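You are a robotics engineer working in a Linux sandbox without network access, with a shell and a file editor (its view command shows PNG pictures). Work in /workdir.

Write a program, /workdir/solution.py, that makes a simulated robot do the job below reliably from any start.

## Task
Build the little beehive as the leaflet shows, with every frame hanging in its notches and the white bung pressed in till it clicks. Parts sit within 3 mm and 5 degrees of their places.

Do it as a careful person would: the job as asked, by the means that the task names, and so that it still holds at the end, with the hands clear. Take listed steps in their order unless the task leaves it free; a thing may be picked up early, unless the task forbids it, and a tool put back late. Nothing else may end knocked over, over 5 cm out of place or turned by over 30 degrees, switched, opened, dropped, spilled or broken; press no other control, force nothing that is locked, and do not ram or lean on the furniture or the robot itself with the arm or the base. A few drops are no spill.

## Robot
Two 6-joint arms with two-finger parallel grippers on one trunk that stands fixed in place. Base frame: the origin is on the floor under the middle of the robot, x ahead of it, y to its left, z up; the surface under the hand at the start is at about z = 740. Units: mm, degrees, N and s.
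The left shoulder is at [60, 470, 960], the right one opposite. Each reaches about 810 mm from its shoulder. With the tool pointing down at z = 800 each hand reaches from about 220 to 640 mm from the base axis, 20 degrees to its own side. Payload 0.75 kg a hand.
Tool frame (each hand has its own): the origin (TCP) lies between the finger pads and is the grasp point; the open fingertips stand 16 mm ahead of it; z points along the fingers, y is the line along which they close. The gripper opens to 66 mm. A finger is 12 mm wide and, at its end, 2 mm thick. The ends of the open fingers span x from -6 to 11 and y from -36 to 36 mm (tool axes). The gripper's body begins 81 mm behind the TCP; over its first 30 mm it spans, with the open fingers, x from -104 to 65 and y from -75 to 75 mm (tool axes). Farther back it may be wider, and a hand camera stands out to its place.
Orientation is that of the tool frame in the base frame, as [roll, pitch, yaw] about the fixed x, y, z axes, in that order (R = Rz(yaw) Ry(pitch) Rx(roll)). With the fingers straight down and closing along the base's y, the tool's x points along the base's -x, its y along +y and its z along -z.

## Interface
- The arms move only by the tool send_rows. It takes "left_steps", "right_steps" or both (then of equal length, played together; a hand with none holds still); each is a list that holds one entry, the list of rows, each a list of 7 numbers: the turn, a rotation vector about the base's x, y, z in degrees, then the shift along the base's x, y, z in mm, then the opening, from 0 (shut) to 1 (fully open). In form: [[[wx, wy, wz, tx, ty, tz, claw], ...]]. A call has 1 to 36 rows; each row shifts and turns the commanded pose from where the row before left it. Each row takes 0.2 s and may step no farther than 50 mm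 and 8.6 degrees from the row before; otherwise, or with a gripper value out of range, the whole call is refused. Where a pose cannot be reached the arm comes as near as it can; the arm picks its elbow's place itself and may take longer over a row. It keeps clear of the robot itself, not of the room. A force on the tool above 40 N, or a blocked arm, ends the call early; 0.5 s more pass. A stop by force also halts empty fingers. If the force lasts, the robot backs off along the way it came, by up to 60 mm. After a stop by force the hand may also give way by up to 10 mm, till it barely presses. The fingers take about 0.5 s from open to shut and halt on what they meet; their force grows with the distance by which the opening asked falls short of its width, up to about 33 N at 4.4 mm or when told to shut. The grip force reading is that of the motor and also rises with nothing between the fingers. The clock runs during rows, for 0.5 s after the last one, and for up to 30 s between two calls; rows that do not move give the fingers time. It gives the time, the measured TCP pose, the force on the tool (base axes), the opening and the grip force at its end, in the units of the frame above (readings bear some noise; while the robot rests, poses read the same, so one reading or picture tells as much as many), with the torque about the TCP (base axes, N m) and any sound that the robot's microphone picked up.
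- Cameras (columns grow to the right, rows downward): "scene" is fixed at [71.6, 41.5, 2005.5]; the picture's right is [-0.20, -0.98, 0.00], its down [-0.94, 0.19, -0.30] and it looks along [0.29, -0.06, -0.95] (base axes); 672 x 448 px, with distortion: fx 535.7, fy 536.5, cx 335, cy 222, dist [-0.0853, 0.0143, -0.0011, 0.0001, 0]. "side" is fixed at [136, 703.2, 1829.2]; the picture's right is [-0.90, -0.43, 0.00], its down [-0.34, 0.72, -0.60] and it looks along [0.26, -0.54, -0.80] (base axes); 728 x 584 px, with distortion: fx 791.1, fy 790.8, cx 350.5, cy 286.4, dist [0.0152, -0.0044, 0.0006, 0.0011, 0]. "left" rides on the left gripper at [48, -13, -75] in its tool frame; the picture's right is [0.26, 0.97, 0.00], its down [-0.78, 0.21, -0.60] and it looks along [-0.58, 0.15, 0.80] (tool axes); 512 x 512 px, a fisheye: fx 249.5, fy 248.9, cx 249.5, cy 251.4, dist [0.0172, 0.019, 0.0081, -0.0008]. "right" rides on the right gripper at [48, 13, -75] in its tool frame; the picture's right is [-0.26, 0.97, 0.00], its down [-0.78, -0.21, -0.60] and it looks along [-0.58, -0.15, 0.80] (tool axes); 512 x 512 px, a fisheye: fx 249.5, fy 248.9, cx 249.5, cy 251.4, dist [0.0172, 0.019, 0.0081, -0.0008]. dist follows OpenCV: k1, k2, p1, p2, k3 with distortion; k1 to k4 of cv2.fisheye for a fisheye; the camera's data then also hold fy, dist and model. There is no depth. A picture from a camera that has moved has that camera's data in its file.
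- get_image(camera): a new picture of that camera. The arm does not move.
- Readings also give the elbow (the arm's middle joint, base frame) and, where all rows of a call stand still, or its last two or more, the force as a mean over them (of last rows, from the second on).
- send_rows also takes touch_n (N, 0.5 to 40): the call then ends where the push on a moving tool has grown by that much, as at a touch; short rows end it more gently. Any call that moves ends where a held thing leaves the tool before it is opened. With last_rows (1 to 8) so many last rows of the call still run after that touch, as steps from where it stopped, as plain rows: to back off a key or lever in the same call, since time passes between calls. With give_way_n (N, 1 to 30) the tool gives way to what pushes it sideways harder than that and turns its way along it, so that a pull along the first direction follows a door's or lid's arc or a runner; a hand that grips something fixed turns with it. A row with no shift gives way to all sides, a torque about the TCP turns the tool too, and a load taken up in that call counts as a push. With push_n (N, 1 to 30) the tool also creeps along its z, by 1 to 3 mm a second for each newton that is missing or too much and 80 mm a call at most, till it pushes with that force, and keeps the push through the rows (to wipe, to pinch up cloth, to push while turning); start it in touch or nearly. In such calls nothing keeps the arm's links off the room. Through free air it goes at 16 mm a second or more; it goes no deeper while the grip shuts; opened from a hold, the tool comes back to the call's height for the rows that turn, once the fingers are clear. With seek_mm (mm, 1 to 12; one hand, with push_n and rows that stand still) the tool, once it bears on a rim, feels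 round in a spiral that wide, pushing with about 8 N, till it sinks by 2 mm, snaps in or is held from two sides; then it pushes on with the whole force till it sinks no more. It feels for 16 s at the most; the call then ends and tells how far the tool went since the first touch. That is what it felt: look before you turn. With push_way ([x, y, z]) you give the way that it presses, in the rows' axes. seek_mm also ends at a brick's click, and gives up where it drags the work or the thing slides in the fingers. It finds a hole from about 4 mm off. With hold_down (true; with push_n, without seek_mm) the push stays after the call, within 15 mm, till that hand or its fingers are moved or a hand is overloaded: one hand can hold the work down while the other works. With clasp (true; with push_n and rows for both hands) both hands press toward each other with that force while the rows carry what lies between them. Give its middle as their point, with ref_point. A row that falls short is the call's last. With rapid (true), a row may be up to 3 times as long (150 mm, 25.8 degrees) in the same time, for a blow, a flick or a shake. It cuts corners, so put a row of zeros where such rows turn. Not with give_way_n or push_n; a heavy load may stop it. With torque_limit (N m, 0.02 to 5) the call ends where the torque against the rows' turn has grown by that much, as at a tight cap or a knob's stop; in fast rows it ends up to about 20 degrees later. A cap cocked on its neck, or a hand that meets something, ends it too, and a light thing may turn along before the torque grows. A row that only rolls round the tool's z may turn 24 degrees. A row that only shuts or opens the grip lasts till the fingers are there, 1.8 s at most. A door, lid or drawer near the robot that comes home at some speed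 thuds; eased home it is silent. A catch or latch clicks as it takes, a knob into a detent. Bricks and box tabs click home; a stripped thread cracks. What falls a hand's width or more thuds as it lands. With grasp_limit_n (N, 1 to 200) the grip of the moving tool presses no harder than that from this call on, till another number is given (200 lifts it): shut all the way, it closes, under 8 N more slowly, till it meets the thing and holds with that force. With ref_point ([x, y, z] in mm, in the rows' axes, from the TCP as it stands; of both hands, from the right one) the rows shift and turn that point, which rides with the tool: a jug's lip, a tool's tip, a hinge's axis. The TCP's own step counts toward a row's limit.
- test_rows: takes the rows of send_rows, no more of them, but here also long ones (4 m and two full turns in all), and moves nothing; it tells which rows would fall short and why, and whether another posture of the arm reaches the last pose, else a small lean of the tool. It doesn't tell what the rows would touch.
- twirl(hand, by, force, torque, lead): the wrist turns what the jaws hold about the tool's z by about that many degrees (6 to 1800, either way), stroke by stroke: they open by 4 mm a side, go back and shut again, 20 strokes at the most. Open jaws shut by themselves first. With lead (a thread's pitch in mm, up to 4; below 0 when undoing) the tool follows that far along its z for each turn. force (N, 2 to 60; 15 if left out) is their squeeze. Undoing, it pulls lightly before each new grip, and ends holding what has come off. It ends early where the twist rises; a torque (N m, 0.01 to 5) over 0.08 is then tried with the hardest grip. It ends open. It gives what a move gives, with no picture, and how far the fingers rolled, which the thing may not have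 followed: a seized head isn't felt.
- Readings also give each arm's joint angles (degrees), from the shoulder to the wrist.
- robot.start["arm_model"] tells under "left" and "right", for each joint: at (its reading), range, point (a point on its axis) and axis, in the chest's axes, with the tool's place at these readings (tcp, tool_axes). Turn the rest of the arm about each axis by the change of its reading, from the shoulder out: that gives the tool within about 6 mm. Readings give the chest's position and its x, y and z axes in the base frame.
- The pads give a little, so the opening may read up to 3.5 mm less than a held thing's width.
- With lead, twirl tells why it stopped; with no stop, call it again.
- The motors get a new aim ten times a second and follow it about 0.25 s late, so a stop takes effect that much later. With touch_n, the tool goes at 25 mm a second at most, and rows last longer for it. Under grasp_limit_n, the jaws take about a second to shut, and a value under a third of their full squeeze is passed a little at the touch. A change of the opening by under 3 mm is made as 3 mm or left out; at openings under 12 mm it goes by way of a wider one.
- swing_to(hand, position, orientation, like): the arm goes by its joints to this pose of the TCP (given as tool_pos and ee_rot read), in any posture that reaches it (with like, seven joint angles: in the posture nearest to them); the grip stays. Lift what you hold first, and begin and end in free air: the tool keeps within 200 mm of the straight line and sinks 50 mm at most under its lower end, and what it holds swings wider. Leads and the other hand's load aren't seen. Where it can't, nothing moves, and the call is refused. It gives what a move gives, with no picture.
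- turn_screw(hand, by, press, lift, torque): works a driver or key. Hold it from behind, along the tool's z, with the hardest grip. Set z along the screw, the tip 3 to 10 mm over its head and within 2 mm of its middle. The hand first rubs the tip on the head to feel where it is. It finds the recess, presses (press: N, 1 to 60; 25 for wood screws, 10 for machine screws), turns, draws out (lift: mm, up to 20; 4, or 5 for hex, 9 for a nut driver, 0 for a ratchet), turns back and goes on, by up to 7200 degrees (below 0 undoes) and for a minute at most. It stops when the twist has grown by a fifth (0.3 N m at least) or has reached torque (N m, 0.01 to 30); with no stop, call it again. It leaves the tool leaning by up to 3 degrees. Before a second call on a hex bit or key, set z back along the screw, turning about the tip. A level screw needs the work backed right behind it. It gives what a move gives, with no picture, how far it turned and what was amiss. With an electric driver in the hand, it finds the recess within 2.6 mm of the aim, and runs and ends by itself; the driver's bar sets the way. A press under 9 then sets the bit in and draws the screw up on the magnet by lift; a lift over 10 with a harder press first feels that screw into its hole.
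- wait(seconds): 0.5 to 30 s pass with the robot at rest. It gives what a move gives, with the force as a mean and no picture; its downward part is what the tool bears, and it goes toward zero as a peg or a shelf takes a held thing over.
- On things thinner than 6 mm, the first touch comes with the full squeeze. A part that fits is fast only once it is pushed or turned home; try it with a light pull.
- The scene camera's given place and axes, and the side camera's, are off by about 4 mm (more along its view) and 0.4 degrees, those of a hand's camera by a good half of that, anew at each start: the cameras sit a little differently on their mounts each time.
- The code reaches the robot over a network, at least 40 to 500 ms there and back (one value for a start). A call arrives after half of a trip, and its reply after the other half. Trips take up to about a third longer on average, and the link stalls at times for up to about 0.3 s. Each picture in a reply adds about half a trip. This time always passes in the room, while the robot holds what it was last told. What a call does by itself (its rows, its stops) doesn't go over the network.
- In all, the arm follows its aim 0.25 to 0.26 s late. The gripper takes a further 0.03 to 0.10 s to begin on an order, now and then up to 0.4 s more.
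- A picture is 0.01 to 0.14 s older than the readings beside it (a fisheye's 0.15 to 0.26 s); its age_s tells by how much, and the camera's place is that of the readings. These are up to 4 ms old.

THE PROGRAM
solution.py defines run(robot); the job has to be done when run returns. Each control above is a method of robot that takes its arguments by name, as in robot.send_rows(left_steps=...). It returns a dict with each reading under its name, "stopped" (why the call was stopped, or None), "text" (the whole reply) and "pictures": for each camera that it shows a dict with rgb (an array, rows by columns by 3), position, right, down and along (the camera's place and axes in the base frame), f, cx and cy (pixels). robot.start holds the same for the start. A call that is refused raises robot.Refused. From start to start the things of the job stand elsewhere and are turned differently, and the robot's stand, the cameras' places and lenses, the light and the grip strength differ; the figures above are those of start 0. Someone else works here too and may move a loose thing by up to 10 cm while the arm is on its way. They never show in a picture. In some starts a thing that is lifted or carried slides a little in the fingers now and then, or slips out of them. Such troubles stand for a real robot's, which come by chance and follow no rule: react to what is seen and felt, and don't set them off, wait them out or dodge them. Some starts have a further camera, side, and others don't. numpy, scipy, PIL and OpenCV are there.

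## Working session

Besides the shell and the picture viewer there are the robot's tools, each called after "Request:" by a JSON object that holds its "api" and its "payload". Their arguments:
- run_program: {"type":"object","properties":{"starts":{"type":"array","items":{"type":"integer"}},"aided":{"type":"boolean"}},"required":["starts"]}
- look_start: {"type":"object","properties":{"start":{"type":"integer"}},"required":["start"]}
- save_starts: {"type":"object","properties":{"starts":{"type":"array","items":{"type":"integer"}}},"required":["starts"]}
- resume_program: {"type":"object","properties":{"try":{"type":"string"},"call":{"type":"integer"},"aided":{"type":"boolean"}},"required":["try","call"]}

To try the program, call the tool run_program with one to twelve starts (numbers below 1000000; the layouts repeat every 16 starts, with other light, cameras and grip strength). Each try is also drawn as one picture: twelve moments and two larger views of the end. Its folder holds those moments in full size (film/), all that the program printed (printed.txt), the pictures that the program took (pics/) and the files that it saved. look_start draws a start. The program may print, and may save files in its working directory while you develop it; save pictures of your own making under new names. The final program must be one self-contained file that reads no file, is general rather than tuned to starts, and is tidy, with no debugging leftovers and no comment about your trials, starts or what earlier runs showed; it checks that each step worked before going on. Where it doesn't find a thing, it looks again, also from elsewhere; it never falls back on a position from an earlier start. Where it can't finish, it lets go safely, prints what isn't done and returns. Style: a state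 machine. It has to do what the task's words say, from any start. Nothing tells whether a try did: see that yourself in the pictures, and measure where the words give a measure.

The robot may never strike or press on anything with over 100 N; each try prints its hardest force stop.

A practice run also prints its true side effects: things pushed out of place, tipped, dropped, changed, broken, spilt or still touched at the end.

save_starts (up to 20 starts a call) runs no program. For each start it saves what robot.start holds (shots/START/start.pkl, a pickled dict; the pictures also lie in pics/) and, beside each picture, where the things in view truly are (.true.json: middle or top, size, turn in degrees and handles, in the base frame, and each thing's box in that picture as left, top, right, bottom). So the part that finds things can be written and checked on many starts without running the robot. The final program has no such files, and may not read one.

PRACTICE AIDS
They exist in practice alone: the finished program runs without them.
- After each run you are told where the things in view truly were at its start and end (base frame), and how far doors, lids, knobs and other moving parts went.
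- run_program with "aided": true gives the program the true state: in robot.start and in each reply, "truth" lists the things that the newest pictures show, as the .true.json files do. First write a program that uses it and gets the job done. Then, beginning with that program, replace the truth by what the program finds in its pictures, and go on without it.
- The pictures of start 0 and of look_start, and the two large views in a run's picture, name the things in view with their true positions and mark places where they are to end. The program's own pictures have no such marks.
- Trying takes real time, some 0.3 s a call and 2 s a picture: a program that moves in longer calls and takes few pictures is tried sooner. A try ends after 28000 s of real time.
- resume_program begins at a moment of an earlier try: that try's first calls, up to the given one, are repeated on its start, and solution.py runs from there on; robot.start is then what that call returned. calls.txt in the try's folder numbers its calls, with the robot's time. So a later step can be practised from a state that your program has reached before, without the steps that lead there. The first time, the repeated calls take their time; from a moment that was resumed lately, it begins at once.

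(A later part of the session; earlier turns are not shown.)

```bash
cd /workdir/src; cat a_base.py b_kit.py g_grips.py
```

```text
"""Builds the little beehive with two arms, in the order of its leaflet.

Pictures are matched against box models of the kit. One Kalman filter holds where every part is and how far the
arms and cameras are from their readings. The hive is slid over the table to where an arm can reach the next seat,
each part is steered into its seat by sight, and it is checked there before the next one is taken.
Units: mm, degrees, N.
"""
import collections
import functools
import itertools

import cv2
import numpy as np
from scipy import linalg, ndimage, sparse, spatial
from scipy.sparse import csgraph
from scipy.spatial.transform import Rotation

norm = np.linalg.norm
UP = np.array([0, 0, 1.0])


# ---------------------------------------------------------------------------------------------------- geometry

def pose(shift=(0, 0, 0), turn=(0, 0, 0)):
    """The 4 x 4 pose with this position and this rotation vector."""
    T = np.eye(4)
    T[:3, :3] = cv2.Rodrigues(np.radians(np.array(turn, float)))[0]
    T[:3, 3] = shift
    return T


def at(x=0, y=0, z=0, yaw=0):
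    return pose((x, y, z), (0, 0, yaw))


def turned(x=0, y=0, z=0):
    return pose(turn=(x, y, z))


def inverse(T):
    back = np.eye(4)
    back[:3, :3] = T[:3, :3].T
    back[:3, 3] = -T[:3, 3] @ T[:3, :3]
    return back


def apply(T, points):
    return np.asarray(points, float) @ T[:3, :3].T + T[:3, 3]


def turn_of(T):
    return np.degrees(Rotation.from_matrix(T[:3, :3]).as_rotvec())


def yaw_of(T):
    return np.degrees(np.arctan2(T[1, 0], T[0, 0]))


def flat(T, height):
    return at(*T[:2, 3], height, yaw_of(T))


def wrap(angle):
    return (angle + 180) % 360 - 180


def unit(v):
    return v / (norm(v, axis=-1, keepdims=True) + 1e-12)


def between(A, B, part):
    """The pose that lies this part of the way from A to B."""
    step = inverse(A) @ B
    return A @ pose(part * step[:3, 3], part * turn_of(step))


def apart(A, B):
    """Distance and angle between two poses."""
    step = inverse(A) @ B
    return norm(step[:3, 3]), norm(turn_of(step))


def adjoint(T):
    """Takes a small shift and turn in the axes of T to the same motion in the outer axes."""
    x, y, z = np.radians(T[:3, 3])
    A = np.zeros((6, 6))
    A[:3, :3] = A[3:, 3:] = T[:3, :3]
    A[:3, 3:] = np.array([[0, -z, y], [z, 0, -x], [-y, x, 0]]) @ T[:3, :3]
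    return A


# ---------------------------------------------------------------------------------------------------- the kit

TABLE_Z = 740.0

# Colours from shade to full light, in a picture that is balanced on the table's middle colour.
PALETTE = {
    'table': ((140, 108, 75), (200, 165, 120), (222, 193, 150)),
    'pine': ((160, 127, 90), (213, 182, 137), (230, 203, 160)),
    'lime': ((130, 100, 65), (223, 194, 152), (255, 235, 200)),
    'cedar': ((77, 44, 25), (154, 102, 67), (210, 158, 118)),
    'walnut': ((26, 14, 9), (99, 64, 44), (160, 118, 92)),
    'wax': ((35, 22, 4), (100, 72, 22), (212, 177, 69)),
    'yellow': ((120, 85, 18), (222, 190, 67), (252, 228, 102)),
    'orange': ((35, 8, 3), (177, 88, 31), (248, 165, 85)),
    'red': ((86, 19, 11), (184, 58, 49), (225, 110, 103)),
    'green': ((25, 40, 14), (55, 105, 52), (105, 178, 110)),
    'bottle': ((30, 48, 31), (46, 72, 50), (72, 104, 78)),
    'blue': ((36, 60, 90), (61, 104, 152), (112, 166, 220)),
    'white': ((120, 113, 100), (197, 191, 179), (270, 272, 265)),
    'zinc': ((140, 143, 150), (190, 196, 203), (221, 228, 236)),
    'steel': ((70, 50, 15), (150, 118, 40), (200, 190, 170)),
    'robot': ((10, 10, 10), (40, 40, 40), (80, 80, 82)),
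}
# How much more than wood's these colours vary when seen from near by.
SHEEN = {'wax': 1.3, 'yellow': 1.7, 'orange': 2, 'red': 2.2, 'green': 2.2, 'blue': 1.6, 'white': 1.5, 'steel': 2.5}
MATERIALS = list(PALETTE)
BACKGROUND = len(MATERIALS)

FRAME_NOTCHES = (24, -10, -44, -78)
EXCLUDER_NOTCH, HOLE_X = 48, 76
FLOOR_TOP, WALL_TOP, POST_TOP = 12, 112, 138


def box(material, x, y, z, mirror='', round_=False):
    """A box (or upright cylinder) and its mirror images. Each span is (from, to) or a half width."""
    boxes = [np.array([(-v, v) if np.isscalar(v) else sorted(v) for v in (x, y, z)], float)]
    for axis in map('xy'.index, mirror):
        boxes += [np.where(np.arange(3)[:, None] == axis, -b[:, ::-1], b) for b in boxes]
    return [(MATERIALS.index(material) if material else BACKGROUND, b, round_) for b in boxes]


def side_wall():
    notches = [(x, 9.9) for x in FRAME_NOTCHES] + [(EXCLUDER_NOTCH, 4.9)]
    ends = sorted([-100.4, 100.4] + [x + side * half for x, half in notches for side in (-1, 1)])
    return [box('white', 100.4, 5, (0, 91.6))] + [box('white', ends[i:i + 2], 5, (91.6, 100)) for i in range(0, 12, 2)]


def wall_rack():
    def rails(x, y, mirror=''):
        return [box('walnut', x, (y + side * 5.8, y + side * 11.9), (8, 19.6), mirror) for side in (-1, 1)]
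    return [box('walnut', 124, 74.3, (0, 8)), *rails(124, 0), *rails(124, 52),
            *rails((16, 31), -52, 'x'), *rails((105, 120), -52, 'x')]


POST = (FLOOR_TOP, POST_TOP - 0.6)
MODELS = {
    'floor': [box('pine', (-158.8, 118.7), 73.7, (1.5, FLOOR_TOP)),
              box('cedar', (95.3, 118.7), (67.6, 73.7), POST, 'xy'),
              box('cedar', (112.6, 118.7), (50.3, 67.6), POST, 'xy'),
              box('cedar', (101.4, 112.6), (56.4, 67.6), POST, 'xy'),
              box('cedar', (95.3, 101.4), (50.3, 56.4), POST, 'xy'),
              box('pine', (54.7, 58.6), 40, (FLOOR_TOP, FLOOR_TOP + 5)),
              box('yellow', (-157, -123.3), 50, (FLOOR_TOP, FLOOR_TOP + 0.3))],
    'side wall': side_wall(),
    'end wall': [box('blue', 56, 5, (0, 100))],
    'entrance wall': [box('yellow', 56, 5, (12, 100)), box('yellow', (15.5, 56), 5, (0, 12), 'x'),
                      box('steel', (20.7, 24.8), (-10, -5), (0, 35), 'x'),
                      box('steel', (16, 24.8), (-12.4, -10), (0, 35), 'x')],
    'gate': [box('red', 19.8, 2, (0, 52)), box('red', 11.6, (-21, -2), (40.2, 51.5)),
             box('robot', 5.5, (-2.05, 0), (0, 6.5))],
    'feeder': [box('orange', (14.1, 16.6), 53.7, (0, 84), 'x'), box('orange', 14.1, (51.5, 53.7), (0, 84), 'y'),
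               box('orange', 14.1, 5.7, (68, 84)), box('orange', 14.1, 51.5, (0, 3))],
    'excluder': [box('green', 4, 67, (-8, 0)), box('green', 1.5, 54.7, (-98, -8))],
    'frame': [box('lime', 9.1, 67, (-8, 0)), box('lime', 7.7, (46, 52.6), (-85, -8), 'y'),
              box('lime', 4.7, 46, (-85, -78.5)), box('wax', 2, 46, (-78.5, -8))],
    'crown board': [box('walnut', 112, 49, (0, 5.8)), box('walnut', 94, (49, 67), (0, 5.8), 'y'),
                    box('lime', 29.4, 7.9, (5.8, 21.6)), box(None, (65, 87), 11, (5, 5.85), round_=True)],
    'bung': [box('white', 15, 15, (6.5, 19.6), round_=True), box('white', 10.2, 10.2, (0.2, 6.5), round_=True)],
    'roof': [box('bottle', (121, 127.5), 82.7, (0, 26.4), 'x'), box('bottle', 121, (76, 82.7), (0, 26.4), 'y'),
             box('zinc', 127.5, 82.7, (26.4, 36.7)), box('cedar', 44, 8.4, (36.7, 54.7))],
    'rack': wall_rack(),
    'cradle': [box('walnut', 114.5, 66.7, (0, 7.5)), box('walnut', 114.5, (57.3, 66.7), (86.2, 102), 'y'),
               box('walnut', (100, 114.5), (57.3, 66.7), (7.5, 86.2), 'xy')],
    'block': [box('walnut', 57.4, 30, (0, 2.5)), box('walnut', (2.5, 57.4), 30, (2.5, 18)),
              box('walnut', (-57.4, 2.5), (2.6, 11.6), (2.5, 25.8), 'y')],
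    'leaflet': [box('white', (0, 298), 209, (-2, 0))],
    'table': [box('table', (100, 1200), 1200, (TABLE_Z - 100, TABLE_Z))],
    'trunk': [box('robot', 135, 560, (0, 930)), box('robot', 155, 560, (0, 905))],
}


class Shape:
    """A union of boxes and upright cylinders, with sample points on its edges and faces."""
    EDGE_STEP = 2.5

    def __init__(self, groups):
        materials, spans, rounds = zip(*itertools.chain(*groups))
        self.material, self.round = np.array(materials), np.array(rounds)
        self.low, self.high = np.array(spans).transpose(2, 0, 1)
        self.middle, self.half = (self.low + self.high) / 2, (self.high - self.low) / 2
        self.bounds = np.array([self.low.min(0), self.high.max(0)])
        self.corners = np.array(list(itertools.product(*self.bounds.T)))
        self.centre, self.size = pose(self.bounds.mean(0)), norm(np.ptp(self.bounds, axis=0))
        self.tumble = np.repeat([1, 130 / self.size], 3)       # the spread that moves its corners by a millimetre
        self.mass_centre = np.average(self.middle, 0, self.half.prod(1))
        self.edge, self.tangent, self.line = self.sample_edges()
        self.rank = np.arange(len(self.edge)) * 0.618034 % 1

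    def sample_edges(self):
        """Points on the outer edges, the edges' directions there, and the number of each point's edge."""
        points, tangents = [], []
        for middle, half, is_round in zip(self.middle, self.half, self.round):
            if is_round:
                a = np.linspace(0, 2 * np.pi, 36, endpoint=False)
                for end in (-1, 1):
                    points.append(middle + half * np.c_[np.cos(a), np.sin(a), np.full(36, end)])
                    tangents.append(np.c_[-np.sin(a), np.cos(a), np.zeros(36)])
                continue
            for axis, u, v in itertools.product(range(3), (-1, 1), (-1, 1)):
                n = round(2 * half[axis] / self.EDGE_STEP)
                line = np.c_[np.linspace(-1, 1, 2 * n + 1)[1::2], np.full(n, u), np.full(n, v)]
                points.append(middle + half * np.roll(line, axis, 1))
                tangents.append(np.tile(np.eye(3)[axis], (n, 1)))
        lines = np.repeat(np.arange(len(points)), [len(line) for line in points])
        points, tangents = np.vstack(points), np.vstack(tangents)
        u = np.cross(tangents, np.where(abs(tangents[:, 2:]) > 0.5, [1, 0, 0], [0, 0, 1]))
        v = np.cross(tangents, u)
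        around = [self.material_at(points + 0.2 * (i * u + j * v)) for i, j in ((1, 1), (1, -1), (-1, -1), (-1, 1))]
        a, b, c, d = around
        real = ~((a == b) & (c == d) | (a == d) & (b == c)) & (np.min(around, 0) < 0)
        return points[real], tangents[real], lines[real]

    def distances(self, points):
        """Signed distance of each point from each solid."""
        out = abs(points[:, None] - self.middle)
        out[:, self.round, 0] = norm(out[:, self.round, :2], axis=2)
        out[:, self.round, 1] = 0
        out -= self.half
        return norm(np.maximum(out, 0), axis=2) + np.minimum(out.max(2), 0)

    def material_at(self, points):
        inside = self.distances(points)[:, ::-1] < 0
        return np.where(inside.any(1), self.material[::-1][inside.argmax(1)], -1)

    def cast(self, origin, rays):
        """The rays that pass the bounds: their indices, depths, and the materials and face axes that they hit."""
        def slabs(scale, low, high):
            near, far = 0, np.inf
            for axis in range(3):
                a, b = low[:, axis, None] * scale[axis], high[:, axis, None] * scale[axis]
                near, far = np.maximum(near, np.minimum(a, b)), np.minimum(far, np.maximum(a, b))
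            return near, far

        scale = np.ascontiguousarray(1 / (rays.T + 1e-12), np.float32)
        low, high = np.float32(self.low - origin), np.float32(self.high - origin)
        index = np.flatnonzero(np.less(*slabs(scale, low.min(0)[None], high.max(0)[None])))
        scale = scale.take(index, 1)
        near, far = slabs(scale, low, high)
        for i in np.flatnonzero(self.round):
            flat, off = rays[index, :2], (origin - self.middle[i])[:2]
            a, b = (flat * flat).sum(1) + 1e-12, flat @ off
            root = np.sqrt(np.maximum(b * b - a * (off @ off - self.half[i, 0] ** 2), 0))
            near[i], far[i] = np.maximum(near[i], (-b - root) / a), np.minimum(far[i], (root - b) / a)
        near[near >= far] = np.inf
        solid = near.argmin(0)
        face = np.minimum(low[solid] * scale.T, high[solid] * scale.T).argmax(1)
        return index, near.min(0), self.material[solid], face


@functools.lru_cache(None)
def shape_of(kind):
    return Shape(MODELS[kind])


def cast(rays, placed):
    """Depth, body number, material and face that rays from the origin hit among (shape, pose) pairs."""
    depth = np.full(len(rays), np.inf)
    body, material, face = (np.full(len(rays), v) for v in (-1, BACKGROUND, -1))
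    for number, (shape, T) in enumerate(placed):
        index, d, m, f = shape.cast(inverse(T)[:3, 3], rays @ T[:3, :3])
        nearer = d < depth[index]
        index = index[nearer]
        depth[index], body[index], material[index], face[index] = d[nearer], number, m[nearer], f[nearer]
    return depth, body, material, face


def clearance(points, placed, limit=30.0):
    """The least distance, up to the limit, of points from (shape, pose) pairs; below zero inside one."""
    for shape, T in placed:
        local = (points - T[:3, 3]) @ T[:3, :3]
        reach = max(limit, 0)
        local = local[((local > shape.bounds[0] - reach) & (local < shape.bounds[1] + reach)).all(1)]
        if len(local):
            limit = min(limit, shape.distances(local).min())
    return limit


# ---------------------------------------------------------------------------------------------------- seats and grips

# A stop on the way down: its height and tolerance, the part's shift and lean along the seat's x and across it,
# whether the part is in free air there, and how much too high it may stay.
Station = collections.namedtuple('Station', 'height within along across free spare',
                                 defaults=((0, 0), (0, 0), False, 0))


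class Seat:
    """A part's place: the poses that count, the stations on the way down to it, the least and the most height
    from which the part slides home by itself, how true it must be held there, and the kind of part whose play
    moves the place."""

    def __init__(self, kind, place, yaws, approach, slide=(0, 0), within=2.5, guide=None):
        self.kind, self.axes, self.poses = kind, place, [place @ turned(z=yaw) for yaw in yaws]
        self.approach, (self.least_slide, self.most_slide), self.within, self.guide = approach, slide, within, guide

    def stations(self, place, slide, side):
        """The stations down to where the part is let go, with its poses; if it leans, one side's corner leads."""
        def offset(s):
            return pose((side * s.along[0], s.across[0], s.height), (s.across[1], side * s.along[1], 0))

        last = Station(slide, self.within, free=self.least_slide > 0, spare=max(self.most_slide - slide - 4, 0))
        stations = [s for s in self.approach if s.height > slide + 4] + [last]
        return [(s, self.axes @ offset(s) @ inverse(self.axes) @ place) for s in stations]

    def hive(self):
        """What stands before this part goes in."""
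        earlier = LEAFLET[:LEAFLET.index(self)]
        return [(shape_of('floor'), np.eye(4))] + [(shape_of(seat.kind), seat.poses[0]) for seat in earlier]


def in_air(height, within, along=(0, 0), across=(0, 0)):
    return Station(height, within, along, across, free=True)


def corner_first(lean, foot=FLOOR_TOP):
    """One corner enters between the posts and is moved up to them, and the other corner follows."""
    rim = POST_TOP - foot
    return [in_air(rim + 14, 1.0, (-2.5, lean)), in_air(rim + 1.5, 1.8, (-2, lean)),
            in_air(rim - 0.5, 1.0, (0.6, lean)), Station(rim - 14, 2.5, (0.5, 0.6 * lean)),
            Station(rim - 38, 2.5), Station(rim - 81, 2.5)]


# The gate's foot is laid against the wall, and then it too goes into its rails corner first.
INTO_RAILS = [in_air(112, 3, across=(-9, 0)), in_air(62, 2, (-2, 8), (-5, 3)), in_air(44, 1.2, (-2, 8), (-0.5, 3)),
              Station(41, 2.5, (-2, 8), (1.5, 3)), Station(36.5, 2.5, (-2, 8), (1.5, 3)),
              Station(35, 2.5, (1.5, 8), (1.2, 3)), Station(26, 2.5, (0.8, 3), (0.6, 2), spare=2)]
# The feeder enters well clear of the posts, and comes down between them and the floor's ridge.
BEHIND_RIDGE = [in_air(140, 2, across=(-5.5, 0)), in_air(106, 1.2, across=(-5.5, 0)), in_air(70, 2, across=(-2.5, 0)),
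                in_air(11, 1.1)]
EITHER = (0, 180)
LEAFLET = [
    Seat('side wall', at(0, 62, FLOOR_TOP), [0], corner_first(3.5), slide=(0, 40)),
    Seat('side wall', at(0, -62, FLOOR_TOP), [0], corner_first(3.5), slide=(0, 40)),
    Seat('end wall', at(107, 0, FLOOR_TOP, -90), EITHER, corner_first(5.5), slide=(0, 40)),
    Seat('entrance wall', at(-107, 0, FLOOR_TOP, -90), [0], corner_first(5.5), slide=(0, 40)),
    Seat('gate', at(-114.5, 0, FLOOR_TOP, -90), [0], INTO_RAILS, slide=(0, 12), guide='entrance wall'),
    Seat('feeder', at(77.6, 0, FLOOR_TOP, -90), (90, 270), BEHIND_RIDGE, slide=(4, 4), within=0.9),
    Seat('excluder', at(EXCLUDER_NOTCH, 0, WALL_TOP), EITHER, [in_air(106, 1.2), in_air(70, 1.8), in_air(13, 0.9)],
         slide=(0, 4), within=1.3, guide='side wall'),
    *(Seat('frame', at(x, 0, WALL_TOP), EITHER, [in_air(98, 1.8), in_air(50, 2.5), in_air(13, 0.9)],
           slide=(0, 4), within=1.3, guide='side wall') for x in FRAME_NOTCHES),
    Seat('crown board', at(z=WALL_TOP), [0], corner_first(3, foot=WALL_TOP)),
    Seat('bung', at(HOLE_X, 0, WALL_TOP), range(0, 360, 30), [in_air(35, 2), in_air(10, 0.7)], guide='crown board'),
    Seat('roof', at(z=POST_TOP - 30), EITHER, [in_air(50, 3), in_air(36, 1.6), in_air(5, 1.2)]),
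]
# The height at which the free hand's camera aims while a part goes in, and how near it may come.
WATCHING = {'gate': (50, 150), 'crown board': (110, 210), 'roof': (90, 270)}

# Ridges to take a thing by: middle of the top, yaw, width, places along it, depth of the tips, depth per cos(tilt).
HANDLES = {
    'side wall': [((0, 0, 100), 0, 10, range(-75, 76, 15), 20, 12)],
    'end wall': [((0, 0, 100), 0, 10, range(-40, 41, 10), 12, 12)],
    'entrance wall': [((0, 0, 100), 0, 10, range(-40, 41, 10), 12, 12)],
    'gate': [((0, -9, 51.5), 90, 24, [0], 10, 3)],
    'feeder': [((0, 0, 84), 0, 11, (-5, 0, 5, 8), 10, 3), ((15.5, 0, 84), 90, 2.6, (-20, 20), 12, 3),
               ((-15.5, 0, 84), 90, 2.6, (-20, 20), 12, 3)],
    'excluder': [((0, 0, 0), 90, 8, range(-40, 41, 10), 10.5, 3)],
    'frame': [((0, 0, 0), 90, 18, range(-40, 41, 10), 10, 2)],
    'crown board': [((0, 0, 21.6), 0, 16, range(-20, 21, 10), 13, 0)],
    'bung': [((0, 0, 19.6), yaw, 30, [0], 9.5, 0) for yaw in range(0, 180, 30)],
    'roof': [((0, 0, 55), 0, 17, range(-20, 21, 5), 15.5, 0)],
    'floor': [((x, y, POST_TOP), yaw, 23.4, (-4, 4, 8, 12), 20, 3)
              for x in (-107, 107) for y in (-62, 62) for yaw in (0, 90)],
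}
WEIGHT = {'side wall': 1.0, 'end wall': 0.55, 'entrance wall': 0.55, 'feeder': 0.6, 'crown board': 1.0, 'roof': 3.0,
          'floor': 10.0}
TILTS = (-20, 0, 10, 20, 30, 40, 50, 60, 68)
HOVER = 55
MOST_BURDEN = 1420


class Grip:
    """Where the tool is in a thing's axes while it holds the thing, with the fingers shut on it or loosely round it."""

    def __init__(self, tool, width, cost=0, shut=True):
        self.tool, self.width, self.cost, self.shut = tool, width, cost, shut

    def skin(self, gap):
        return apply(self.tool, hand_skin(round(min(self.width + gap, FULL_OPENING))))

    def room(self, T, obstacles, gap):
        """The gripper's clearance, opened by this gap, while the thing is at T."""
        return clearance(apply(T, self.skin(gap)), obstacles, 8)

    def hover(self, body, height=HOVER):
        """The shift that takes the hand so far off a thing: upward, or backward off one that has fallen."""
        return pose(height * (-body.pose @ self.tool if body.fallen else body.pose)[:3, 2])


@functools.lru_cache(None)
def grips_of(kind):
    grips = []
    for top, yaw, width, places, depth, more in HANDLES[kind]:
        for side, place, tilt in itertools.product((0, 180), places, TILTS):
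            sin, cos = np.sin(np.radians(tilt)), np.cos(np.radians(tilt))
            tool = at(*top, yaw + side) @ tool_pose((place, 0, 5.5 * abs(sin) - depth - more * cos), 0, tilt)
            lever = apply(tool, -7 * UP) - top if kind == 'floor' else (tool @ PAD)[:3, 3]
            grip = Grip(tool, width, (norm(lever[:2]) * WEIGHT.get(kind, 0.4) / 50) ** 2 + ((tilt - 15) / 55) ** 2)
            if grip.room(np.eye(4), [(shape_of(kind), np.eye(4))], 5) > 1:
                grips.append(grip)
    return grips


@functools.lru_cache(None)
def pinches_of(kind):
    """Grips, from any side, on any bit of a part that fits between the fingers; for a part that has fallen."""
    def consider(solid, axis, pads):
        tool = pads @ turned(z=rng.choice(EITHER)) @ inverse(PAD)
        contact = 4 * (shape.distances(apply(tool, pad))[:, solid] < 0).sum()
        lever = norm(pads[:3, 3] - shape.mass_centre) * WEIGHT.get(kind, 0.4)
        pinch = Grip(tool, 2 * shape.half[solid, axis], (80 + lever) / max(contact, 1))
        if contact > 35 and pinch.room(np.eye(4), [(shape, pose(z * tool[:3, 2])) for z in (0, 3)], 5) > 0.8:
            pinches[pinch] = solid, axis, pads

    shape, rng, pinches = shape_of(kind), np.random.default_rng(0), {}
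    pad = FINGERTIP - np.array(list(itertools.product(range(-5, 6, 2), [0], range(2, 20, 2))))
    for solid, axis in rng.choice(np.argwhere(shape.half < 25), 15000):
        across, is_round = np.eye(3)[axis], shape.round[solid]
        spot = shape.middle[solid] + shape.half[solid] * rng.uniform(-1, 1, 3) * (1 - across) * (UP if is_round else 1)
        squared = at(*spot, is_round * rng.uniform(0, 360)) @ turned(*np.cross((0, 90, 0), across))
        consider(solid, axis, squared @ turned(y=rng.uniform(0, 360)))
    for solid, axis, pads in itertools.cycle(list(pinches.values())):
        if len(pinches) > 5000:
            return list(pinches)
        consider(solid, axis, pads @ pose(rng.normal(0, (3, 0, 3)), rng.normal(0, (0, 15, 0))))


@functools.lru_cache(None)
def grips_beside(pinch, kind):
    """The grips that leave room for another hand that holds a part by this pinch, and what their tightness costs."""
    holder, costs = spatial.cKDTree(pinch.skin(6)), {}
    for grip in grips_of(kind):
        points = np.vstack([grip.skin(14), grip.skin(50) - 45 * grip.tool[:3, 2]])
        room = holder.query(points, distance_upper_bound=30)[0].min()
        if room > 10:
            costs[grip] = (25 / room) ** 2
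    return costs


@functools.lru_cache(None)
def ways_into(seat):
    """(grip, the part's pose in the hive, the height at which the fingers let go, cost) for all that fit."""
    ways = []
    for grip, T in itertools.product(grips_of(seat.kind), seat.poses):
        for slide in np.unique(np.linspace(seat.least_slide, seat.most_slide, 5 if seat.most_slide > 10 else 2)):
            room = grip.room(at(z=slide) @ T, seat.hive, 4)
            if room > 1:
                ways.append((grip, T, slide, grip.cost + 0.4 * slide / max(seat.most_slide, 1) + max(0, 4 - room) / 6))
                break
    return ways


def effort(q):
    """The cost of working in these postures."""
    awkward = strain(q)
    return np.where(awkward < 1, 2 * awkward ** 4, np.inf)


# What taking a part by some grip costs, how the part leans then, and the pinch by which the other hand holds it out.
Pick = collections.namedtuple('Pick', 'cost lean pinch', defaults=(0, 0, None))


def direct_picks(arm, part, grips, obstacles, lean=0, gap=12):
    """Those of some grips by which an arm can take a part from where it is, with their picks, the best first."""
    lift = 25 if part.root.kind in ('rack', 'block', part.kind) else 100
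    T, tools = part.pose @ turned(x=lean), np.array([grip.tool for grip in grips])
    low, high = (arm.posture(part.lifted(T, height) @ tools) for height in (0, lift))
    costs = np.maximum(effort(low), effort(high)) / 2 + (lean / 8) ** 2
    if not part.parent:
        costs[burden(low, part) > MOST_BURDEN] = np.inf
    for grip, cost in sorted(zip(grips, costs), key=lambda pair: pair[0].cost + pair[1]):
        if (cost < np.inf and grip.room(T, obstacles, gap + 3.5 * abs(lean)) > 1.5
                and grip.room(grip.hover(part) @ T, obstacles, FULL_OPENING) > 6):
            yield grip, Pick(cost, lean)


def handed_picks(giver, part, obstacles, failures):
    """Grips and picks by which a fallen part can be taken over from the other hand, once that has pinched it."""
    failed = [pinch.tool for pinch in pinches_of(part.kind) if failures[giver, pinch]]
    pinches = direct_picks(giver, part, pinches_of(part.kind), obstacles)
    for pinch, pick in itertools.islice((pair for pair in pinches if grips_beside(pair[0], part.kind)), 60):
        cost = 1 + pinch.cost + pick.cost + sum(sum(apart(pinch.tool, T)) < 40 for T in failed)
        for grip, tightness in grips_beside(pinch, part.kind).items():
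            yield grip, Pick(cost + tightness, 0, pinch)


def picks_of(arm, other, part, obstacles, failures):
    """An arm's cheapest pick for each grip. A wall that is too far away can be tipped toward the arm in its rack."""
    leans = (0, -7, 7, -13, 13) if part.root.kind == 'rack' else (0,)
    picks = [pair for lean in leans for pair in direct_picks(arm, part, grips_of(part.kind), obstacles, lean)]
    if part.fallen:
        picks += itertools.islice(direct_picks(arm, part, pinches_of(part.kind), obstacles), 60)
        picks += handed_picks(other, part, obstacles, failures)
    return dict(sorted(picks, key=lambda pair: -pair[1].cost))


def hooks_of(kind):
    """Grips that are rolled toward either finger: too skew to lift a thing, but good to draw it over the table."""
    hooks = []
    for grip, roll in itertools.product(grips_of(kind), (-30, -20, -10, 0, 10, 20, 30)):
        rise = (grip.width / 2 + 7) * abs(np.sin(np.radians(roll)))
        tool = at(z=rise) @ grip.tool @ pose(FINGERTIP, (roll, 0, 0)) @ pose(-FINGERTIP)
        hooks.append(Grip(tool, grip.width + abs(roll) / 4, grip.cost + (roll / 20) ** 2, shut=not roll))
    return hooks
```

```bash
cd /workdir/src; cat k_job.py
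```

```text
# ---------------------------------------------------------------------------------------------------- the job

MEETING_ROOM = (300, -100, TABLE_Z + 250), (520, 100, TABLE_Z + 480)


def effort_aloft(arm, tools):
    """The cost of a hand's being at these poses and drawing back from them, clear of all and on its own side."""
    poses = np.array([tools, tools @ at(z=-2 * HOVER)])
    least = (poses[..., :3, :3] @ shape_of('hand').corners.T + poses[..., :3, 3:]).min((0, 3))
    aside = (tools @ at(z=-HAND))[:, 1, 3] * np.sign(SHOULDER[arm.side][1])
    clear = (least[:, 0] > shape_of('trunk').bounds[1, 0]) & (least[:, 2] > TABLE_Z + ABOVE_ALL) & (aside > 70)
    return np.where(clear, effort(arm.posture(poses)).max(0), np.inf)


class Job(Hands):
    """The state machine. Each state is a method that returns the next one."""
    PATIENCE = 12

    def __init__(self, robot):
        super().__init__(robot)
        self.fitted, self.failures, self.truings = {}, collections.Counter(), collections.Counter()
        self.resume, self.setbacks, self.takes, self.carries, self.presses = self.survey, 0, 0, 0, 0
        self.routes = self.part = self.way = self.ways = self.seat = self.base = self.eyes = self.last_seen = None

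    def run(self):
        state = self.survey
        while state:
            dev_state(self, state)  # DEV
            try:
                state = state()
            except (Setback, self.robot.Refused) as trouble:
                print('Setback:', trouble)
                dev_trouble(self, trouble)  # DEV
                self.setbacks += self.PATIENCE // 2 if isinstance(trouble, Lost) else 1
                state = self.recover if self.setbacks < 2 * self.PATIENCE else None
        missing = [seat.kind for seat in self.open_seats()]
        print('Not fitted: ' + ', '.join(missing) if missing else 'The hive is built.')

    def open_seats(self):
        return [seat for seat in LEAFLET if seat not in self.fitted]

    # ------------------------------------------------------------------------------------------------ deciding

    def survey(self):
        """Finds everything from above."""
        for arm in self.arms:
            if not arm.camera.checked:
                picture = Picture(self.robot.start['pictures'][arm.side], arm.camera)
                arm.camera.checked = Sighting(picture, [arm.tool]).match_fingers(self.rng)
            arm.swing(arm.parked)
        for name in self.fixed_cameras:
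            picture = self.picture(name)
            if name == 'scene':
                self.table = table_outline(picture)
            self.find(picture, [root for root in self.roots() if not root.found])
        return self.calibrate

    def calibrate(self):
        """Learns from near views how far the arms are from their readings, and confirms each thing."""
        unsure = [root for root in self.roots() if root.kind != 'leaflet']
        for arm in self.arms:
            marks, views = [root for root in self.roots() if root.found and root.kind not in ('leaflet', 'bung')], 0
            marks.sort(key=lambda root: (root is not self.hive) * apart(root.pose, arm.shoulder.pose)[0])
            for mark in marks:
                if views < 2:
                    self.inspect(arm, mark)
                    views += arm.calibrated
                    unsure = [root for root in unsure if not views or root.shown < 60 or self.agreement(root) < 0.65]
            if not arm.calibrated:
                raise Lost(f"the {arm.side} hand's camera doesn't recognise the kit")
            self.review()
        for root in sorted(unsure, key=lambda root: (not root.found, root.pose[1, 3])):
            if root.shown < 60 or self.agreement(root) < 0.65:
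                self.locate(root)
        return self.choose

    def review(self):
        """Finds again whatever is no longer where it was."""
        self.doubtful = [root for root in self.doubtful if not root.parent]
        if self.doubtful:
            self.park_both()
        picture = self.picture('scene')
        for root in self.roots():
            root.loosen(0.5 * ON_TABLE)
        self.match(picture)
        dev_match(self, picture)  # DEV
        gone = [root for root in self.roots()
                if root in self.doubtful or root.shown and self.agreement(root) < 0.3 and root.kind != 'leaflet']
        if gone:
            self.doubtful += [root for root in self.find(picture, gone, SHIFTED) if root not in self.doubtful]
        while self.doubtful and all(arm.calibrated for arm in self.arms):
            self.locate(self.doubtful[-1])
            self.doubtful.pop()

    def steps_ahead(self):
        """The open seats in the leaflet's order, each with the handiest part that is left for it."""
        steps, taken = [], []
        for seat in self.open_seats():
            parts = [body for body in self.bodies
                     if body.kind == seat.kind and body not in (*self.fitted.values(), *taken)]
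            taken.append(min(parts, key=lambda part: (part.root is not self.hive, part.local[1, 3], -part.local[0, 3])
                             if part.kind == 'side wall' else (part.root is not self.hive, -part.local[0, 3])))
            steps.append(Step(self.arms, seat, taken[-1], self.obstacles(self.hive, *taken), self.failures))
        return steps

    def table_map(self, *without):
        return TableMap(placed(self.besides(*without)), self.table)

    def way_to_true(self, seat, part):
        """How the very fingertips get at a fitted part that has crept too far across the open hive; else None."""
        x, y = (part.local - seat.poses[0])[:2, 3]
        crept = part.kind in LOOSE and abs(y) > 1.3 and np.hypot(x, y) > 1.9 + 0.2 * self.truings[part]
        if not crept or self.truings[part] > 2 or self.body('crown board').parent:
            return None
        place = min(seat.poses, key=lambda T: apart(T, part.local)[1])
        grips = [Grip(at(z=5.5) @ grip.tool, grip.width, grip.cost) for grip in grips_of(part.kind)]
        ways = [Way(arm, grip, pick, place, seat.least_slide, grip.cost + pick.cost)
                for arm in self.arms for grip, pick in direct_picks(arm, part, grips, self.obstacles(part), gap=7)]
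        return min(ways, key=lambda way: way.cost, default=None)

    def choose(self):
        """Plans where the hive must stand for each part, and picks what to do first."""
        self.resume = self.choose
        if not self.open_seats() or self.setbacks >= self.PATIENCE:
            return self.finish
        self.review()
        for self.seat, self.part in self.fitted.items():
            self.way, self.base = self.way_to_true(self.seat, self.part), self.hive
            if self.way:
                return self.true_up
        steps, stand = self.steps_ahead(), stand_of(self.hive.pose)
        self.part = steps[0].part
        if steps[0].too_far:
            return self.draw_near
        total, self.routes = HiveRoutes(self.table_map(self.hive), stand).plan(steps)
        small = [root for root in self.roots() if root.kind in ('feeder', 'bung')]
        if small and total > 6:
            cheaper, routes = HiveRoutes(self.table_map(self.hive, *small), stand).plan(steps)
            if cheaper + 5 < total:
                self.routes = routes
                for self.part in small:
                    room = TableMap(placed([self.part]), WHOLE_AREA).room(routes[0], HiveRoutes.HALF)
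                    if len(routes[0]) > 1 and room.min() < 6:
                        return self.set_aside
        dev_plan(self, total, steps)  # DEV
        if len(self.routes[0]) > 1:
            return self.slide_hive
        self.part, self.seat, self.base = steps[0].part, steps[0].seat, self.hive
        return self.begin(steps[0].free_ways(self.hive.pose))

    def begin(self, ways):
        """Sets out on the first of some ways. If that has the part handed over, the others are kept in reserve.
        A part that the fingers miss again and again may not stand as it seems to."""
        self.way, self.takes, self.last_seen = next(ways, None), self.takes + 1, self.part.pose
        if self.takes % 4 == 0:
            return self.seek
        if not self.way:
            raise Lost(f'no hand can bring the {self.part.kind} to its place')
        if not self.way.pick.pinch:
            return self.take
        self.ways = [way for way in (self.way, *ways) if way.arm is self.way.arm]
        return self.pick_up

    # ------------------------------------------------------------------------------------------------ making room

    def slide_hive(self):
        self.setbacks += 0.5
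        route = self.routes[0]
        route[1:-1] = (route[:-2] + 2 * route[1:-1] + route[2:]) / 4
        self.slide(self.hive, grips_of('floor'), np.array([hive_at(stand) for stand in route]))
        return self.choose

    def draw_near(self):
        """Hooks a part that is too far away to be lifted, and draws it toward the arm."""
        part = self.part
        if part.fallen and part.kind in STANDS:
            return self.set_aside
        if part.parent or part.fallen:
            raise Lost(f'no hand can get hold of the {part.kind}')
        self.setbacks += 0.5
        toward = unit((self.nearest_arm(part.pose[:3, 3]).shoulder.pose - part.pose)[:2, 3])
        path = np.array([at(*distance * toward) @ part.pose for distance in range(0, 111, 10)])
        stands = np.c_[path[:, :2, 3], np.full(len(path), yaw_of(part.pose))]
        room = self.table_map(part).room(stands, part.shape.bounds[1, :2])
        self.slide(part, hooks_of(part.kind), path[:max(np.r_[room < min(room[0], 8), True].argmax(), 3)])
        return self.choose

    def set_aside(self):
        """Picks a handy spot, off all the hive's routes, for a part that is in their way or has to be stood up."""
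        part, obstacles = self.part, self.obstacles(self.part)
        swept = [(self.hive.shape, hive_at(stand)) for stand in np.vstack(self.routes)]
        spots = np.array(list(itertools.product(range(230, 760, 15), range(-600, 500, 15), range(0, 360, 30))), float)
        room = TableMap(placed(self.besides(part)) + swept, self.table).room(spots, part.shape.bounds[1, :2])
        roomiest = np.argsort(self.rng.random(len(room)) * 5 - np.minimum(room, 45))[:1500]
        places, room = np.array([at(x, y, TABLE_Z, yaw) for x, y, yaw in spots[roomiest]]), room[roomiest]
        options = []
        for arm in self.arms:
            efforts = [effort(arm.posture(places @ grip.tool)) for grip in grips_of(part.kind)]
            unhandy = 2 * np.minimum(efforts, 2).mean(0) + (30 / np.clip(room, 1, 60)) ** 2
            for grip, pick in picks_of(arm, self.other(arm), part, obstacles, self.failures).items():
                costs = unhandy + effort(arm.posture(places @ grip.tool))
                costs += grip.cost + pick.cost + self.failures[arm, grip]
                options += [Way(arm, grip, pick, places[i], 0, costs[i]) for i in np.argsort(costs)[:30]]
        self.seat, self.base = Seat(part.kind, np.eye(4), [0], [in_air(20, 3)]), None
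        return self.begin(way for way in sorted(options, key=lambda way: way.cost)
                          if way.cost < 30 and way.grip.room(way.place, obstacles, 16) > 5)

    # ------------------------------------------------------------------------------------------------ fitting a part

    def pick_up(self):
        """Lifts a fallen part with the other hand, by whatever bit of it can be pinched."""
        giver, part = self.other(self.way.arm), self.part
        self.grasp(giver, part, self.way.pick.pinch)
        self.resume = self.hold_out
        for height in (10, 25, 50):
            self.watch([giver], part, 3)
            giver.rise(height)
        return self.hold_out

    def hold_out(self):
        """Holds the part out between the arms, turned so that the fitting hand can take it by its handle."""
        taker, giver, part = self.way.arm, self.other(self.way.arm), self.part
        if not giver.holds():
            raise Setback(f'the {part.kind} has slipped out')
        self.watch([giver], part, 3)
        self.park(taker)
        spots = self.rng.uniform(*MEETING_ROOM, (6000, 3))
        turns = Rotation.from_quat(self.rng.normal(size=(len(spots), 4))).as_rotvec(degrees=True)
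        poses = np.array(list(map(pose, spots, turns))) @ inverse(part.shape.centre)
        tightness = grips_beside(Grip(inverse(part.local), giver.grip.width), part.kind)
        holding, options = effort_aloft(giver, poses @ inverse(part.local)) - poses[:, 2, 2] / 4, []
        for way in self.ways:
            costs = holding + effort_aloft(taker, poses @ way.grip.tool)
            costs += way.cost - way.pick.cost + tightness.get(way.grip, np.inf) + self.failures[taker, way.grip]
            options.append((costs.min(), way, poses[costs.argmin()]))
        cost, self.way, meeting = min(options, key=lambda option: option[0])
        if cost == np.inf:
            raise Lost(f'the {part.kind} is held so that it cannot be handed over')
        self.travel(giver, meeting @ inverse(part.local))
        self.post(taker, meeting @ self.way.grip.tool @ at(z=-2 * HOVER))
        if not self.watch([taker, giver], part, 3):
            raise Setback(f'the {part.kind} has shifted in the fingers')
        return self.take

    def take(self):
        arm, giver, part = self.way.arm, self.other(self.way.arm), self.part
        self.grasp(arm, part, self.way.grip, self.way.pick.lean)
        lift = part.lifted(part.pose, 22) @ inverse(part.pose)
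        part.fallen, self.resume, self.takes, self.carries, self.presses = False, self.carry, 0, 0, 0
        if giver.load:
            giver.load, giver.way_out = None, -giver.tool.pose[:3, 2]
            self.let_go(giver)
            self.park(giver)
        self.watch([arm], part, 2)
        arm.guide(part.local, lift @ part.pose)
        return self.carry

    def swivel(self):
        return turn_of(self.part.local @ self.way.grip.tool)[1]

    def is_badly_held(self):
        """Whether a part for the hive has slid or swivelled so far in the fingers that it must be taken anew."""
        if self.base is not self.hive:
            return False
        grip = Grip(inverse(self.part.local), self.way.grip.width)
        return (grip.room(self.aim(*self.stations()[-1]), self.obstacles(self.part), 0) < -4
                or abs(self.swivel()) > 10 and self.setbacks < self.PATIENCE / 2)

    def is_push_fit(self):
        return self.part.kind == 'bung' and self.base is self.hive

    def base_pose(self):
        """The pose of what the seat belongs to, shifted by the play of the parts that guide into it."""
        guides = [(part.local @ inverse(seat.poses[0]), seat)
                  for seat, part in self.fitted.items() if seat.kind == self.seat.guide]
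        if not guides:
            return self.base.pose if self.base else np.eye(4)
        spots = np.array([self.seat.poses[0][:3, 3] + (0, seat.poses[0][1, 3], 0) for _, seat in guides])
        shifts = np.array([apply(T, spot) for (T, _), spot in zip(guides, spots)]) - spots
        yaw = -np.degrees(shifts[:, 0] @ spots[:, 1] / (spots[:, 1] @ spots[:, 1] + 1e-9))
        return self.base.pose @ at(*(spots + shifts).mean(0)[:2], 0, yaw) @ at(*-spots.mean(0)[:2])

    def stations(self):
        """The way down for the part as it now lies in the hand, as far as the gripper has room."""
        arm, part, seat = self.way.arm, self.part, self.seat
        grip, base = Grip(inverse(part.local), self.way.grip.width), self.base_pose()
        slides = np.linspace(self.way.slide, max(seat.most_slide, self.way.slide), 5)
        roomy = (z for z in slides if grip.room(base @ at(z=z) @ self.way.place, self.obstacles(part), 4) > 0)
        slide = 4.5 if self.is_push_fit() else next(roomy, slides[-1])
        return min((seat.stations(self.way.place, slide, side) for side in (1, -1)),
                   key=lambda stations: max(strain(arm.posture(base @ T @ grip.tool)) for _, T in stations))

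    def drooping(self, T, free):
        """A pose for the held part, with the swivel that it has in the fingers; in free air it is no lower for that."""
        pad, corners = inverse(self.part.local) @ PAD, self.part.shape.corners
        swivelled = T @ pad @ turned(y=self.swivel()) @ inverse(pad)
        return at(z=free * (apply(T, corners)[:, 2].min() - apply(swivelled, corners)[:, 2].min())) @ swivelled

    def aim(self, station, T):
        """The part's pose at a station. It may droop over the table or the rack, which right it as it comes down."""
        T = self.base_pose() @ T
        return self.drooping(T, station.free) if self.base in (None, self.body('rack')) else T

    def post_eyes(self, tools):
        height, nearest = WATCHING.get(self.part.kind, (POST_TOP, 150)) if self.base is self.hive else (50, 180)
        spot = np.r_[(self.base_pose() @ self.way.place)[:2, 3], TABLE_Z + height]
        side = -self.hive.pose[:2, 0] if self.part.kind == 'gate' else (self.carries > 1) * self.rng.normal(size=2)
        self.eyes = self.post_watcher(self.way.arm, spot, tools, side, nearest)

    def carry(self):
        """Brings the part over its place, and the other hand's camera beside it."""
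        arm, part = self.way.arm, self.part
        if not arm.holds():
            raise Setback(f'the {part.kind} has slipped out')
        self.carries += 1
        self.watch([arm], part, 2)
        if self.carries > 2 and self.base is self.hive or self.carries > 1 and self.is_badly_held():
            return self.put_back
        tools = [self.aim(station, T) @ inverse(part.local) for station, T in self.stations()]
        self.travel(arm, arm.within_reach(at(z=10) @ tools[0]))
        self.post_eyes(tools)
        arm.tool.loosen(2 * arm.WOBBLE)
        self.hive.loosen(ON_TABLE)
        saved = self.belief.save()
        self.watch(self.eyes, part, 3, thorough=self.carries > 1)
        if self.base and self.base.shown > 50 and not self.sees(self.base):
            self.belief.restore(saved)
            for name in (self.eyes[0].side, *self.fixed_cameras):
                if self.find(self.picture(name), [self.base], SHIFTED):
                    break
            raise Setback(f'the {self.base.kind} is not where it was')
        return self.insert

    def insert(self):
        """Lowers the part from station to station; where it snags, it is lifted and lowered anew, but less deep."""
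        arm, part = self.way.arm, self.part
        for attempt in range(4):
            if self.is_badly_held():
                raise Setback(f'the {part.kind} has shifted too far in the fingers')
            nudge = at(*self.rng.uniform(-0.7, 0.7, 2) * min(self.carries, 2) * (attempt + self.carries > 2))
            if all(self.steer(self.eyes, lambda: self.aim(station, nudge @ T), station)
                   for station, T in self.stations()):
                if self.is_push_fit():
                    arm.push(part.local, self.base_pose() @ self.way.place)
                return self.release
            self.way = self.way._replace(slide=max(self.way.slide, min(self.way.slide + 5, self.seat.most_slide)))
        raise Setback(f'the {part.kind} does not go in')

    def true_up(self):
        """Shifts a part that has crept back to the middle, without lifting it out."""
        arm, part = self.way.arm, self.part
        self.truings[part] += 1
        self.grasp(arm, part, self.way.grip)
        self.resume, self.carries = self.carry, 0
        del self.fitted[self.seat]
        self.post_eyes([arm.tool.pose])
        self.watch(self.eyes, part, 2)
        for station in (in_air(3, 0.8), Station(0, 1)):
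            self.steer(self.eyes, lambda: self.aim(station, at(z=station.height) @ self.way.place), station)
        return self.release

    def put_back(self):
        """Heads for where the part came from, or for a like place that is free, so that it can be taken anew.
        Where the hand reaches none, the part is tried again as it is held."""
        arm, part, (base, home), rack = self.way.arm, self.part, self.part.home, self.body('rack')
        slots = [T for kind, T in STANDS[base.kind] if kind == part.kind
                 and all(apart(other.local, T)[0] > 20 for other in self.group(base))] if base else []
        self.carries = 0
        for lean, slot in itertools.product((0, -6, 6) if base is rack else (0,), [home, *slots]):
            place = slot @ turned(x=lean)
            T = base.pose @ place if base else place
            T = self.drooping(T, False) if base in (None, rack) else T
            if strain(arm.posture(T @ inverse(part.local))) < 1.1:
                depth = base.shape.bounds[1, 2] - apply(slot, part.shape.bounds[0])[2] if base else 0
                approach = [in_air(depth + 16, 2), in_air(depth + 5, 0.8), Station(depth + 4, 2.5)]
                self.seat, self.base = Seat(part.kind, place, [0], approach), base
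                self.way = self.way._replace(place=place, slide=1)
                break
        return self.carry

    def release(self):
        self.way.arm.load, self.resume, self.last_seen = None, self.check, self.part.pose
        self.part.hand_to(self.base)
        place = inverse(self.base.pose) @ self.base_pose() @ self.way.place if self.base else self.way.place
        try:
            self.let_go(self.way.arm)
        finally:
            self.part.put(self.base, place, play_of(self.part) if self.base else 2 * ON_TABLE)
        return self.check

    def press(self):
        """Presses the bung home and flat with the shut fingertips."""
        arm, bung = self.way.arm, self.part
        self.presses += 1
        self.post(arm, arm.within_reach(at(z=HOVER) @ self.hive.pose @ self.way.place @ self.way.grip.tool))
        self.look([arm])
        top = pose(apply(bung.pose, (0, 0, bung.shape.bounds[1, 2])))
        tips = inverse(arm.tool.pose) @ pose(apply(arm.tool.pose, FINGERTIP + (4, 0, 0)))
        arm.open_to(0)
        arm.guide(tips, at(z=12) @ top)
        arm.guide(tips, at(z=3) @ top)
        arm.push(tips, at(z=-2) @ top, least=23)
        arm.relax()
        arm.rise(45)
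        bung.loosen((1, 1, 3, 2, 2, 0))
        return self.check

    def doubt_about(self, part):
        """Where else a part may be that has left the hand: caught too high in the hive, or farther along its stand."""
        if part.parent is None:
            return Doubt(part, 6 * ON_TABLE)
        if part.parent is self.hive:
            return Doubt(part, 2.5 * play_of(part), [at(z=z) for z in (8, 18, 28, 38)])
        others = placed([body for body in self.besides(part) if body.parent is part.parent])
        shifts = [at(x) for x in sorted(range(-72, 73, 12), key=abs)]
        free = [T for T in shifts if clearance(apply(part.pose @ T, skin(part.kind)), others) > 1]
        return Doubt(part, 4 * IN_STAND, free, enough=SURE_MATCH)

    def check(self):
        """Looks whether the part sits in its place now that the hand has left it."""
        part = self.part
        self.hive.loosen(ON_TABLE)
        for other in self.fitted.values():
            other.loosen(CREEP * (other.kind in LOOSE))
        self.way.arm.open_to(FULL_OPENING)
        best, needed = 0, (GOOD_MATCH + (SURE_MATCH if part.fallen else POOR_MATCH)) / 2
        if self.base in (self.hive, None):
            self.look(self.eyes, Doubt(self.hive, 4 * ON_TABLE), self.doubt_about(part))
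            best = part.match
        for eye in self.arms:
            if best < max(needed, GOOD_MATCH):
                self.inspect(eye, part, -part.pose[:2, 1] if part.kind == 'gate' else (0, 0), [self.doubt_about(part)])
                best = max(best, part.match)
        part.fallen = best < needed
        if part.fallen:
            return self.seek
        distance, angle = apart(part.local, self.way.place)
        dev_check(self, part)  # DEV
        if self.is_push_fit() and distance < 8 and self.presses < (1 if self.way.arm.clicks else 3):
            return self.press
        self.resume = self.choose
        if self.base is self.hive:
            clicked_in = self.is_push_fit() and self.way.arm.clicks
            if distance > (5 if clicked_in else 2.6) or angle > (7 if clicked_in else 4):
                raise Setback(f'the {part.kind} sits {distance:.1f} mm and {angle:.1f} degrees off')
            self.fitted[self.seat], self.setbacks = part, 0
            self.failures.clear()
        return self.choose

    # ------------------------------------------------------------------------------------------------ setbacks and end

    def recover(self):
        """Gets the hands into free air, and goes on from there."""
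        for arm in self.arms:
            if arm.load:
                arm.open_to(0)
                if not arm.holds():
                    arm.load.hand_to(None)
                    arm.load, self.resume = None, self.follow_fall
            if arm.load:
                arm.rise(max(TABLE_Z + 160 - apply(arm.load.pose, arm.load.shape.corners)[:, 2].min(), 5))
            elif not self.is_parked(arm):
                self.let_go(arm)
            if not arm.command_known:
                arm.swing(arm.joints.reading)
            arm.joints.loosen(ARM_DRIFT / 2)
        return self.resume if self.setbacks < self.PATIENCE else self.finish

    def follow_fall(self):
        """A part that left the hand right over its seat is looked for there, and any other first in its stand."""
        (base, place), self.last_seen = self.part.home, self.part.pose
        self.part.fallen = not self.base or norm((self.base.pose @ self.way.place - self.last_seen)[:2, 3]) > 20
        if not self.part.fallen:
            base, place = self.base, self.way.place
        if not base:
            return self.seek
        self.part.put(base, place, play_of(self.part))
        self.base, self.way = base, self.way._replace(place=place)
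        self.eyes, self.resume = [self.way.arm], self.check
        return self.check

    def seek(self):
        """Searches the table for a part that has got away."""
        self.resume, self.part.fallen = self.seek, True
        self.part.put(None, self.last_seen, 5 * ON_TABLE)
        self.locate(self.part)
        return self.choose

    def finish(self):
        """Sets down whatever is still held, and takes the hands clear."""
        for arm in self.arms:
            if arm.load:
                hand, obstacles = apply(arm.tool.pose, hand_skin(round(arm.width))), self.obstacles(arm.tool)
                points = np.vstack([apply(arm.load.pose, skin(arm.load.kind)), hand])
                arm.rise(next(z for z in itertools.count(0, -2) if clearance(points + (0, 0, z), obstacles) < 2))
                arm.load.hand_to(None)
                self.let_go(arm)
        self.park_both()
        return None


def run(robot):
    Job(robot).run()
```

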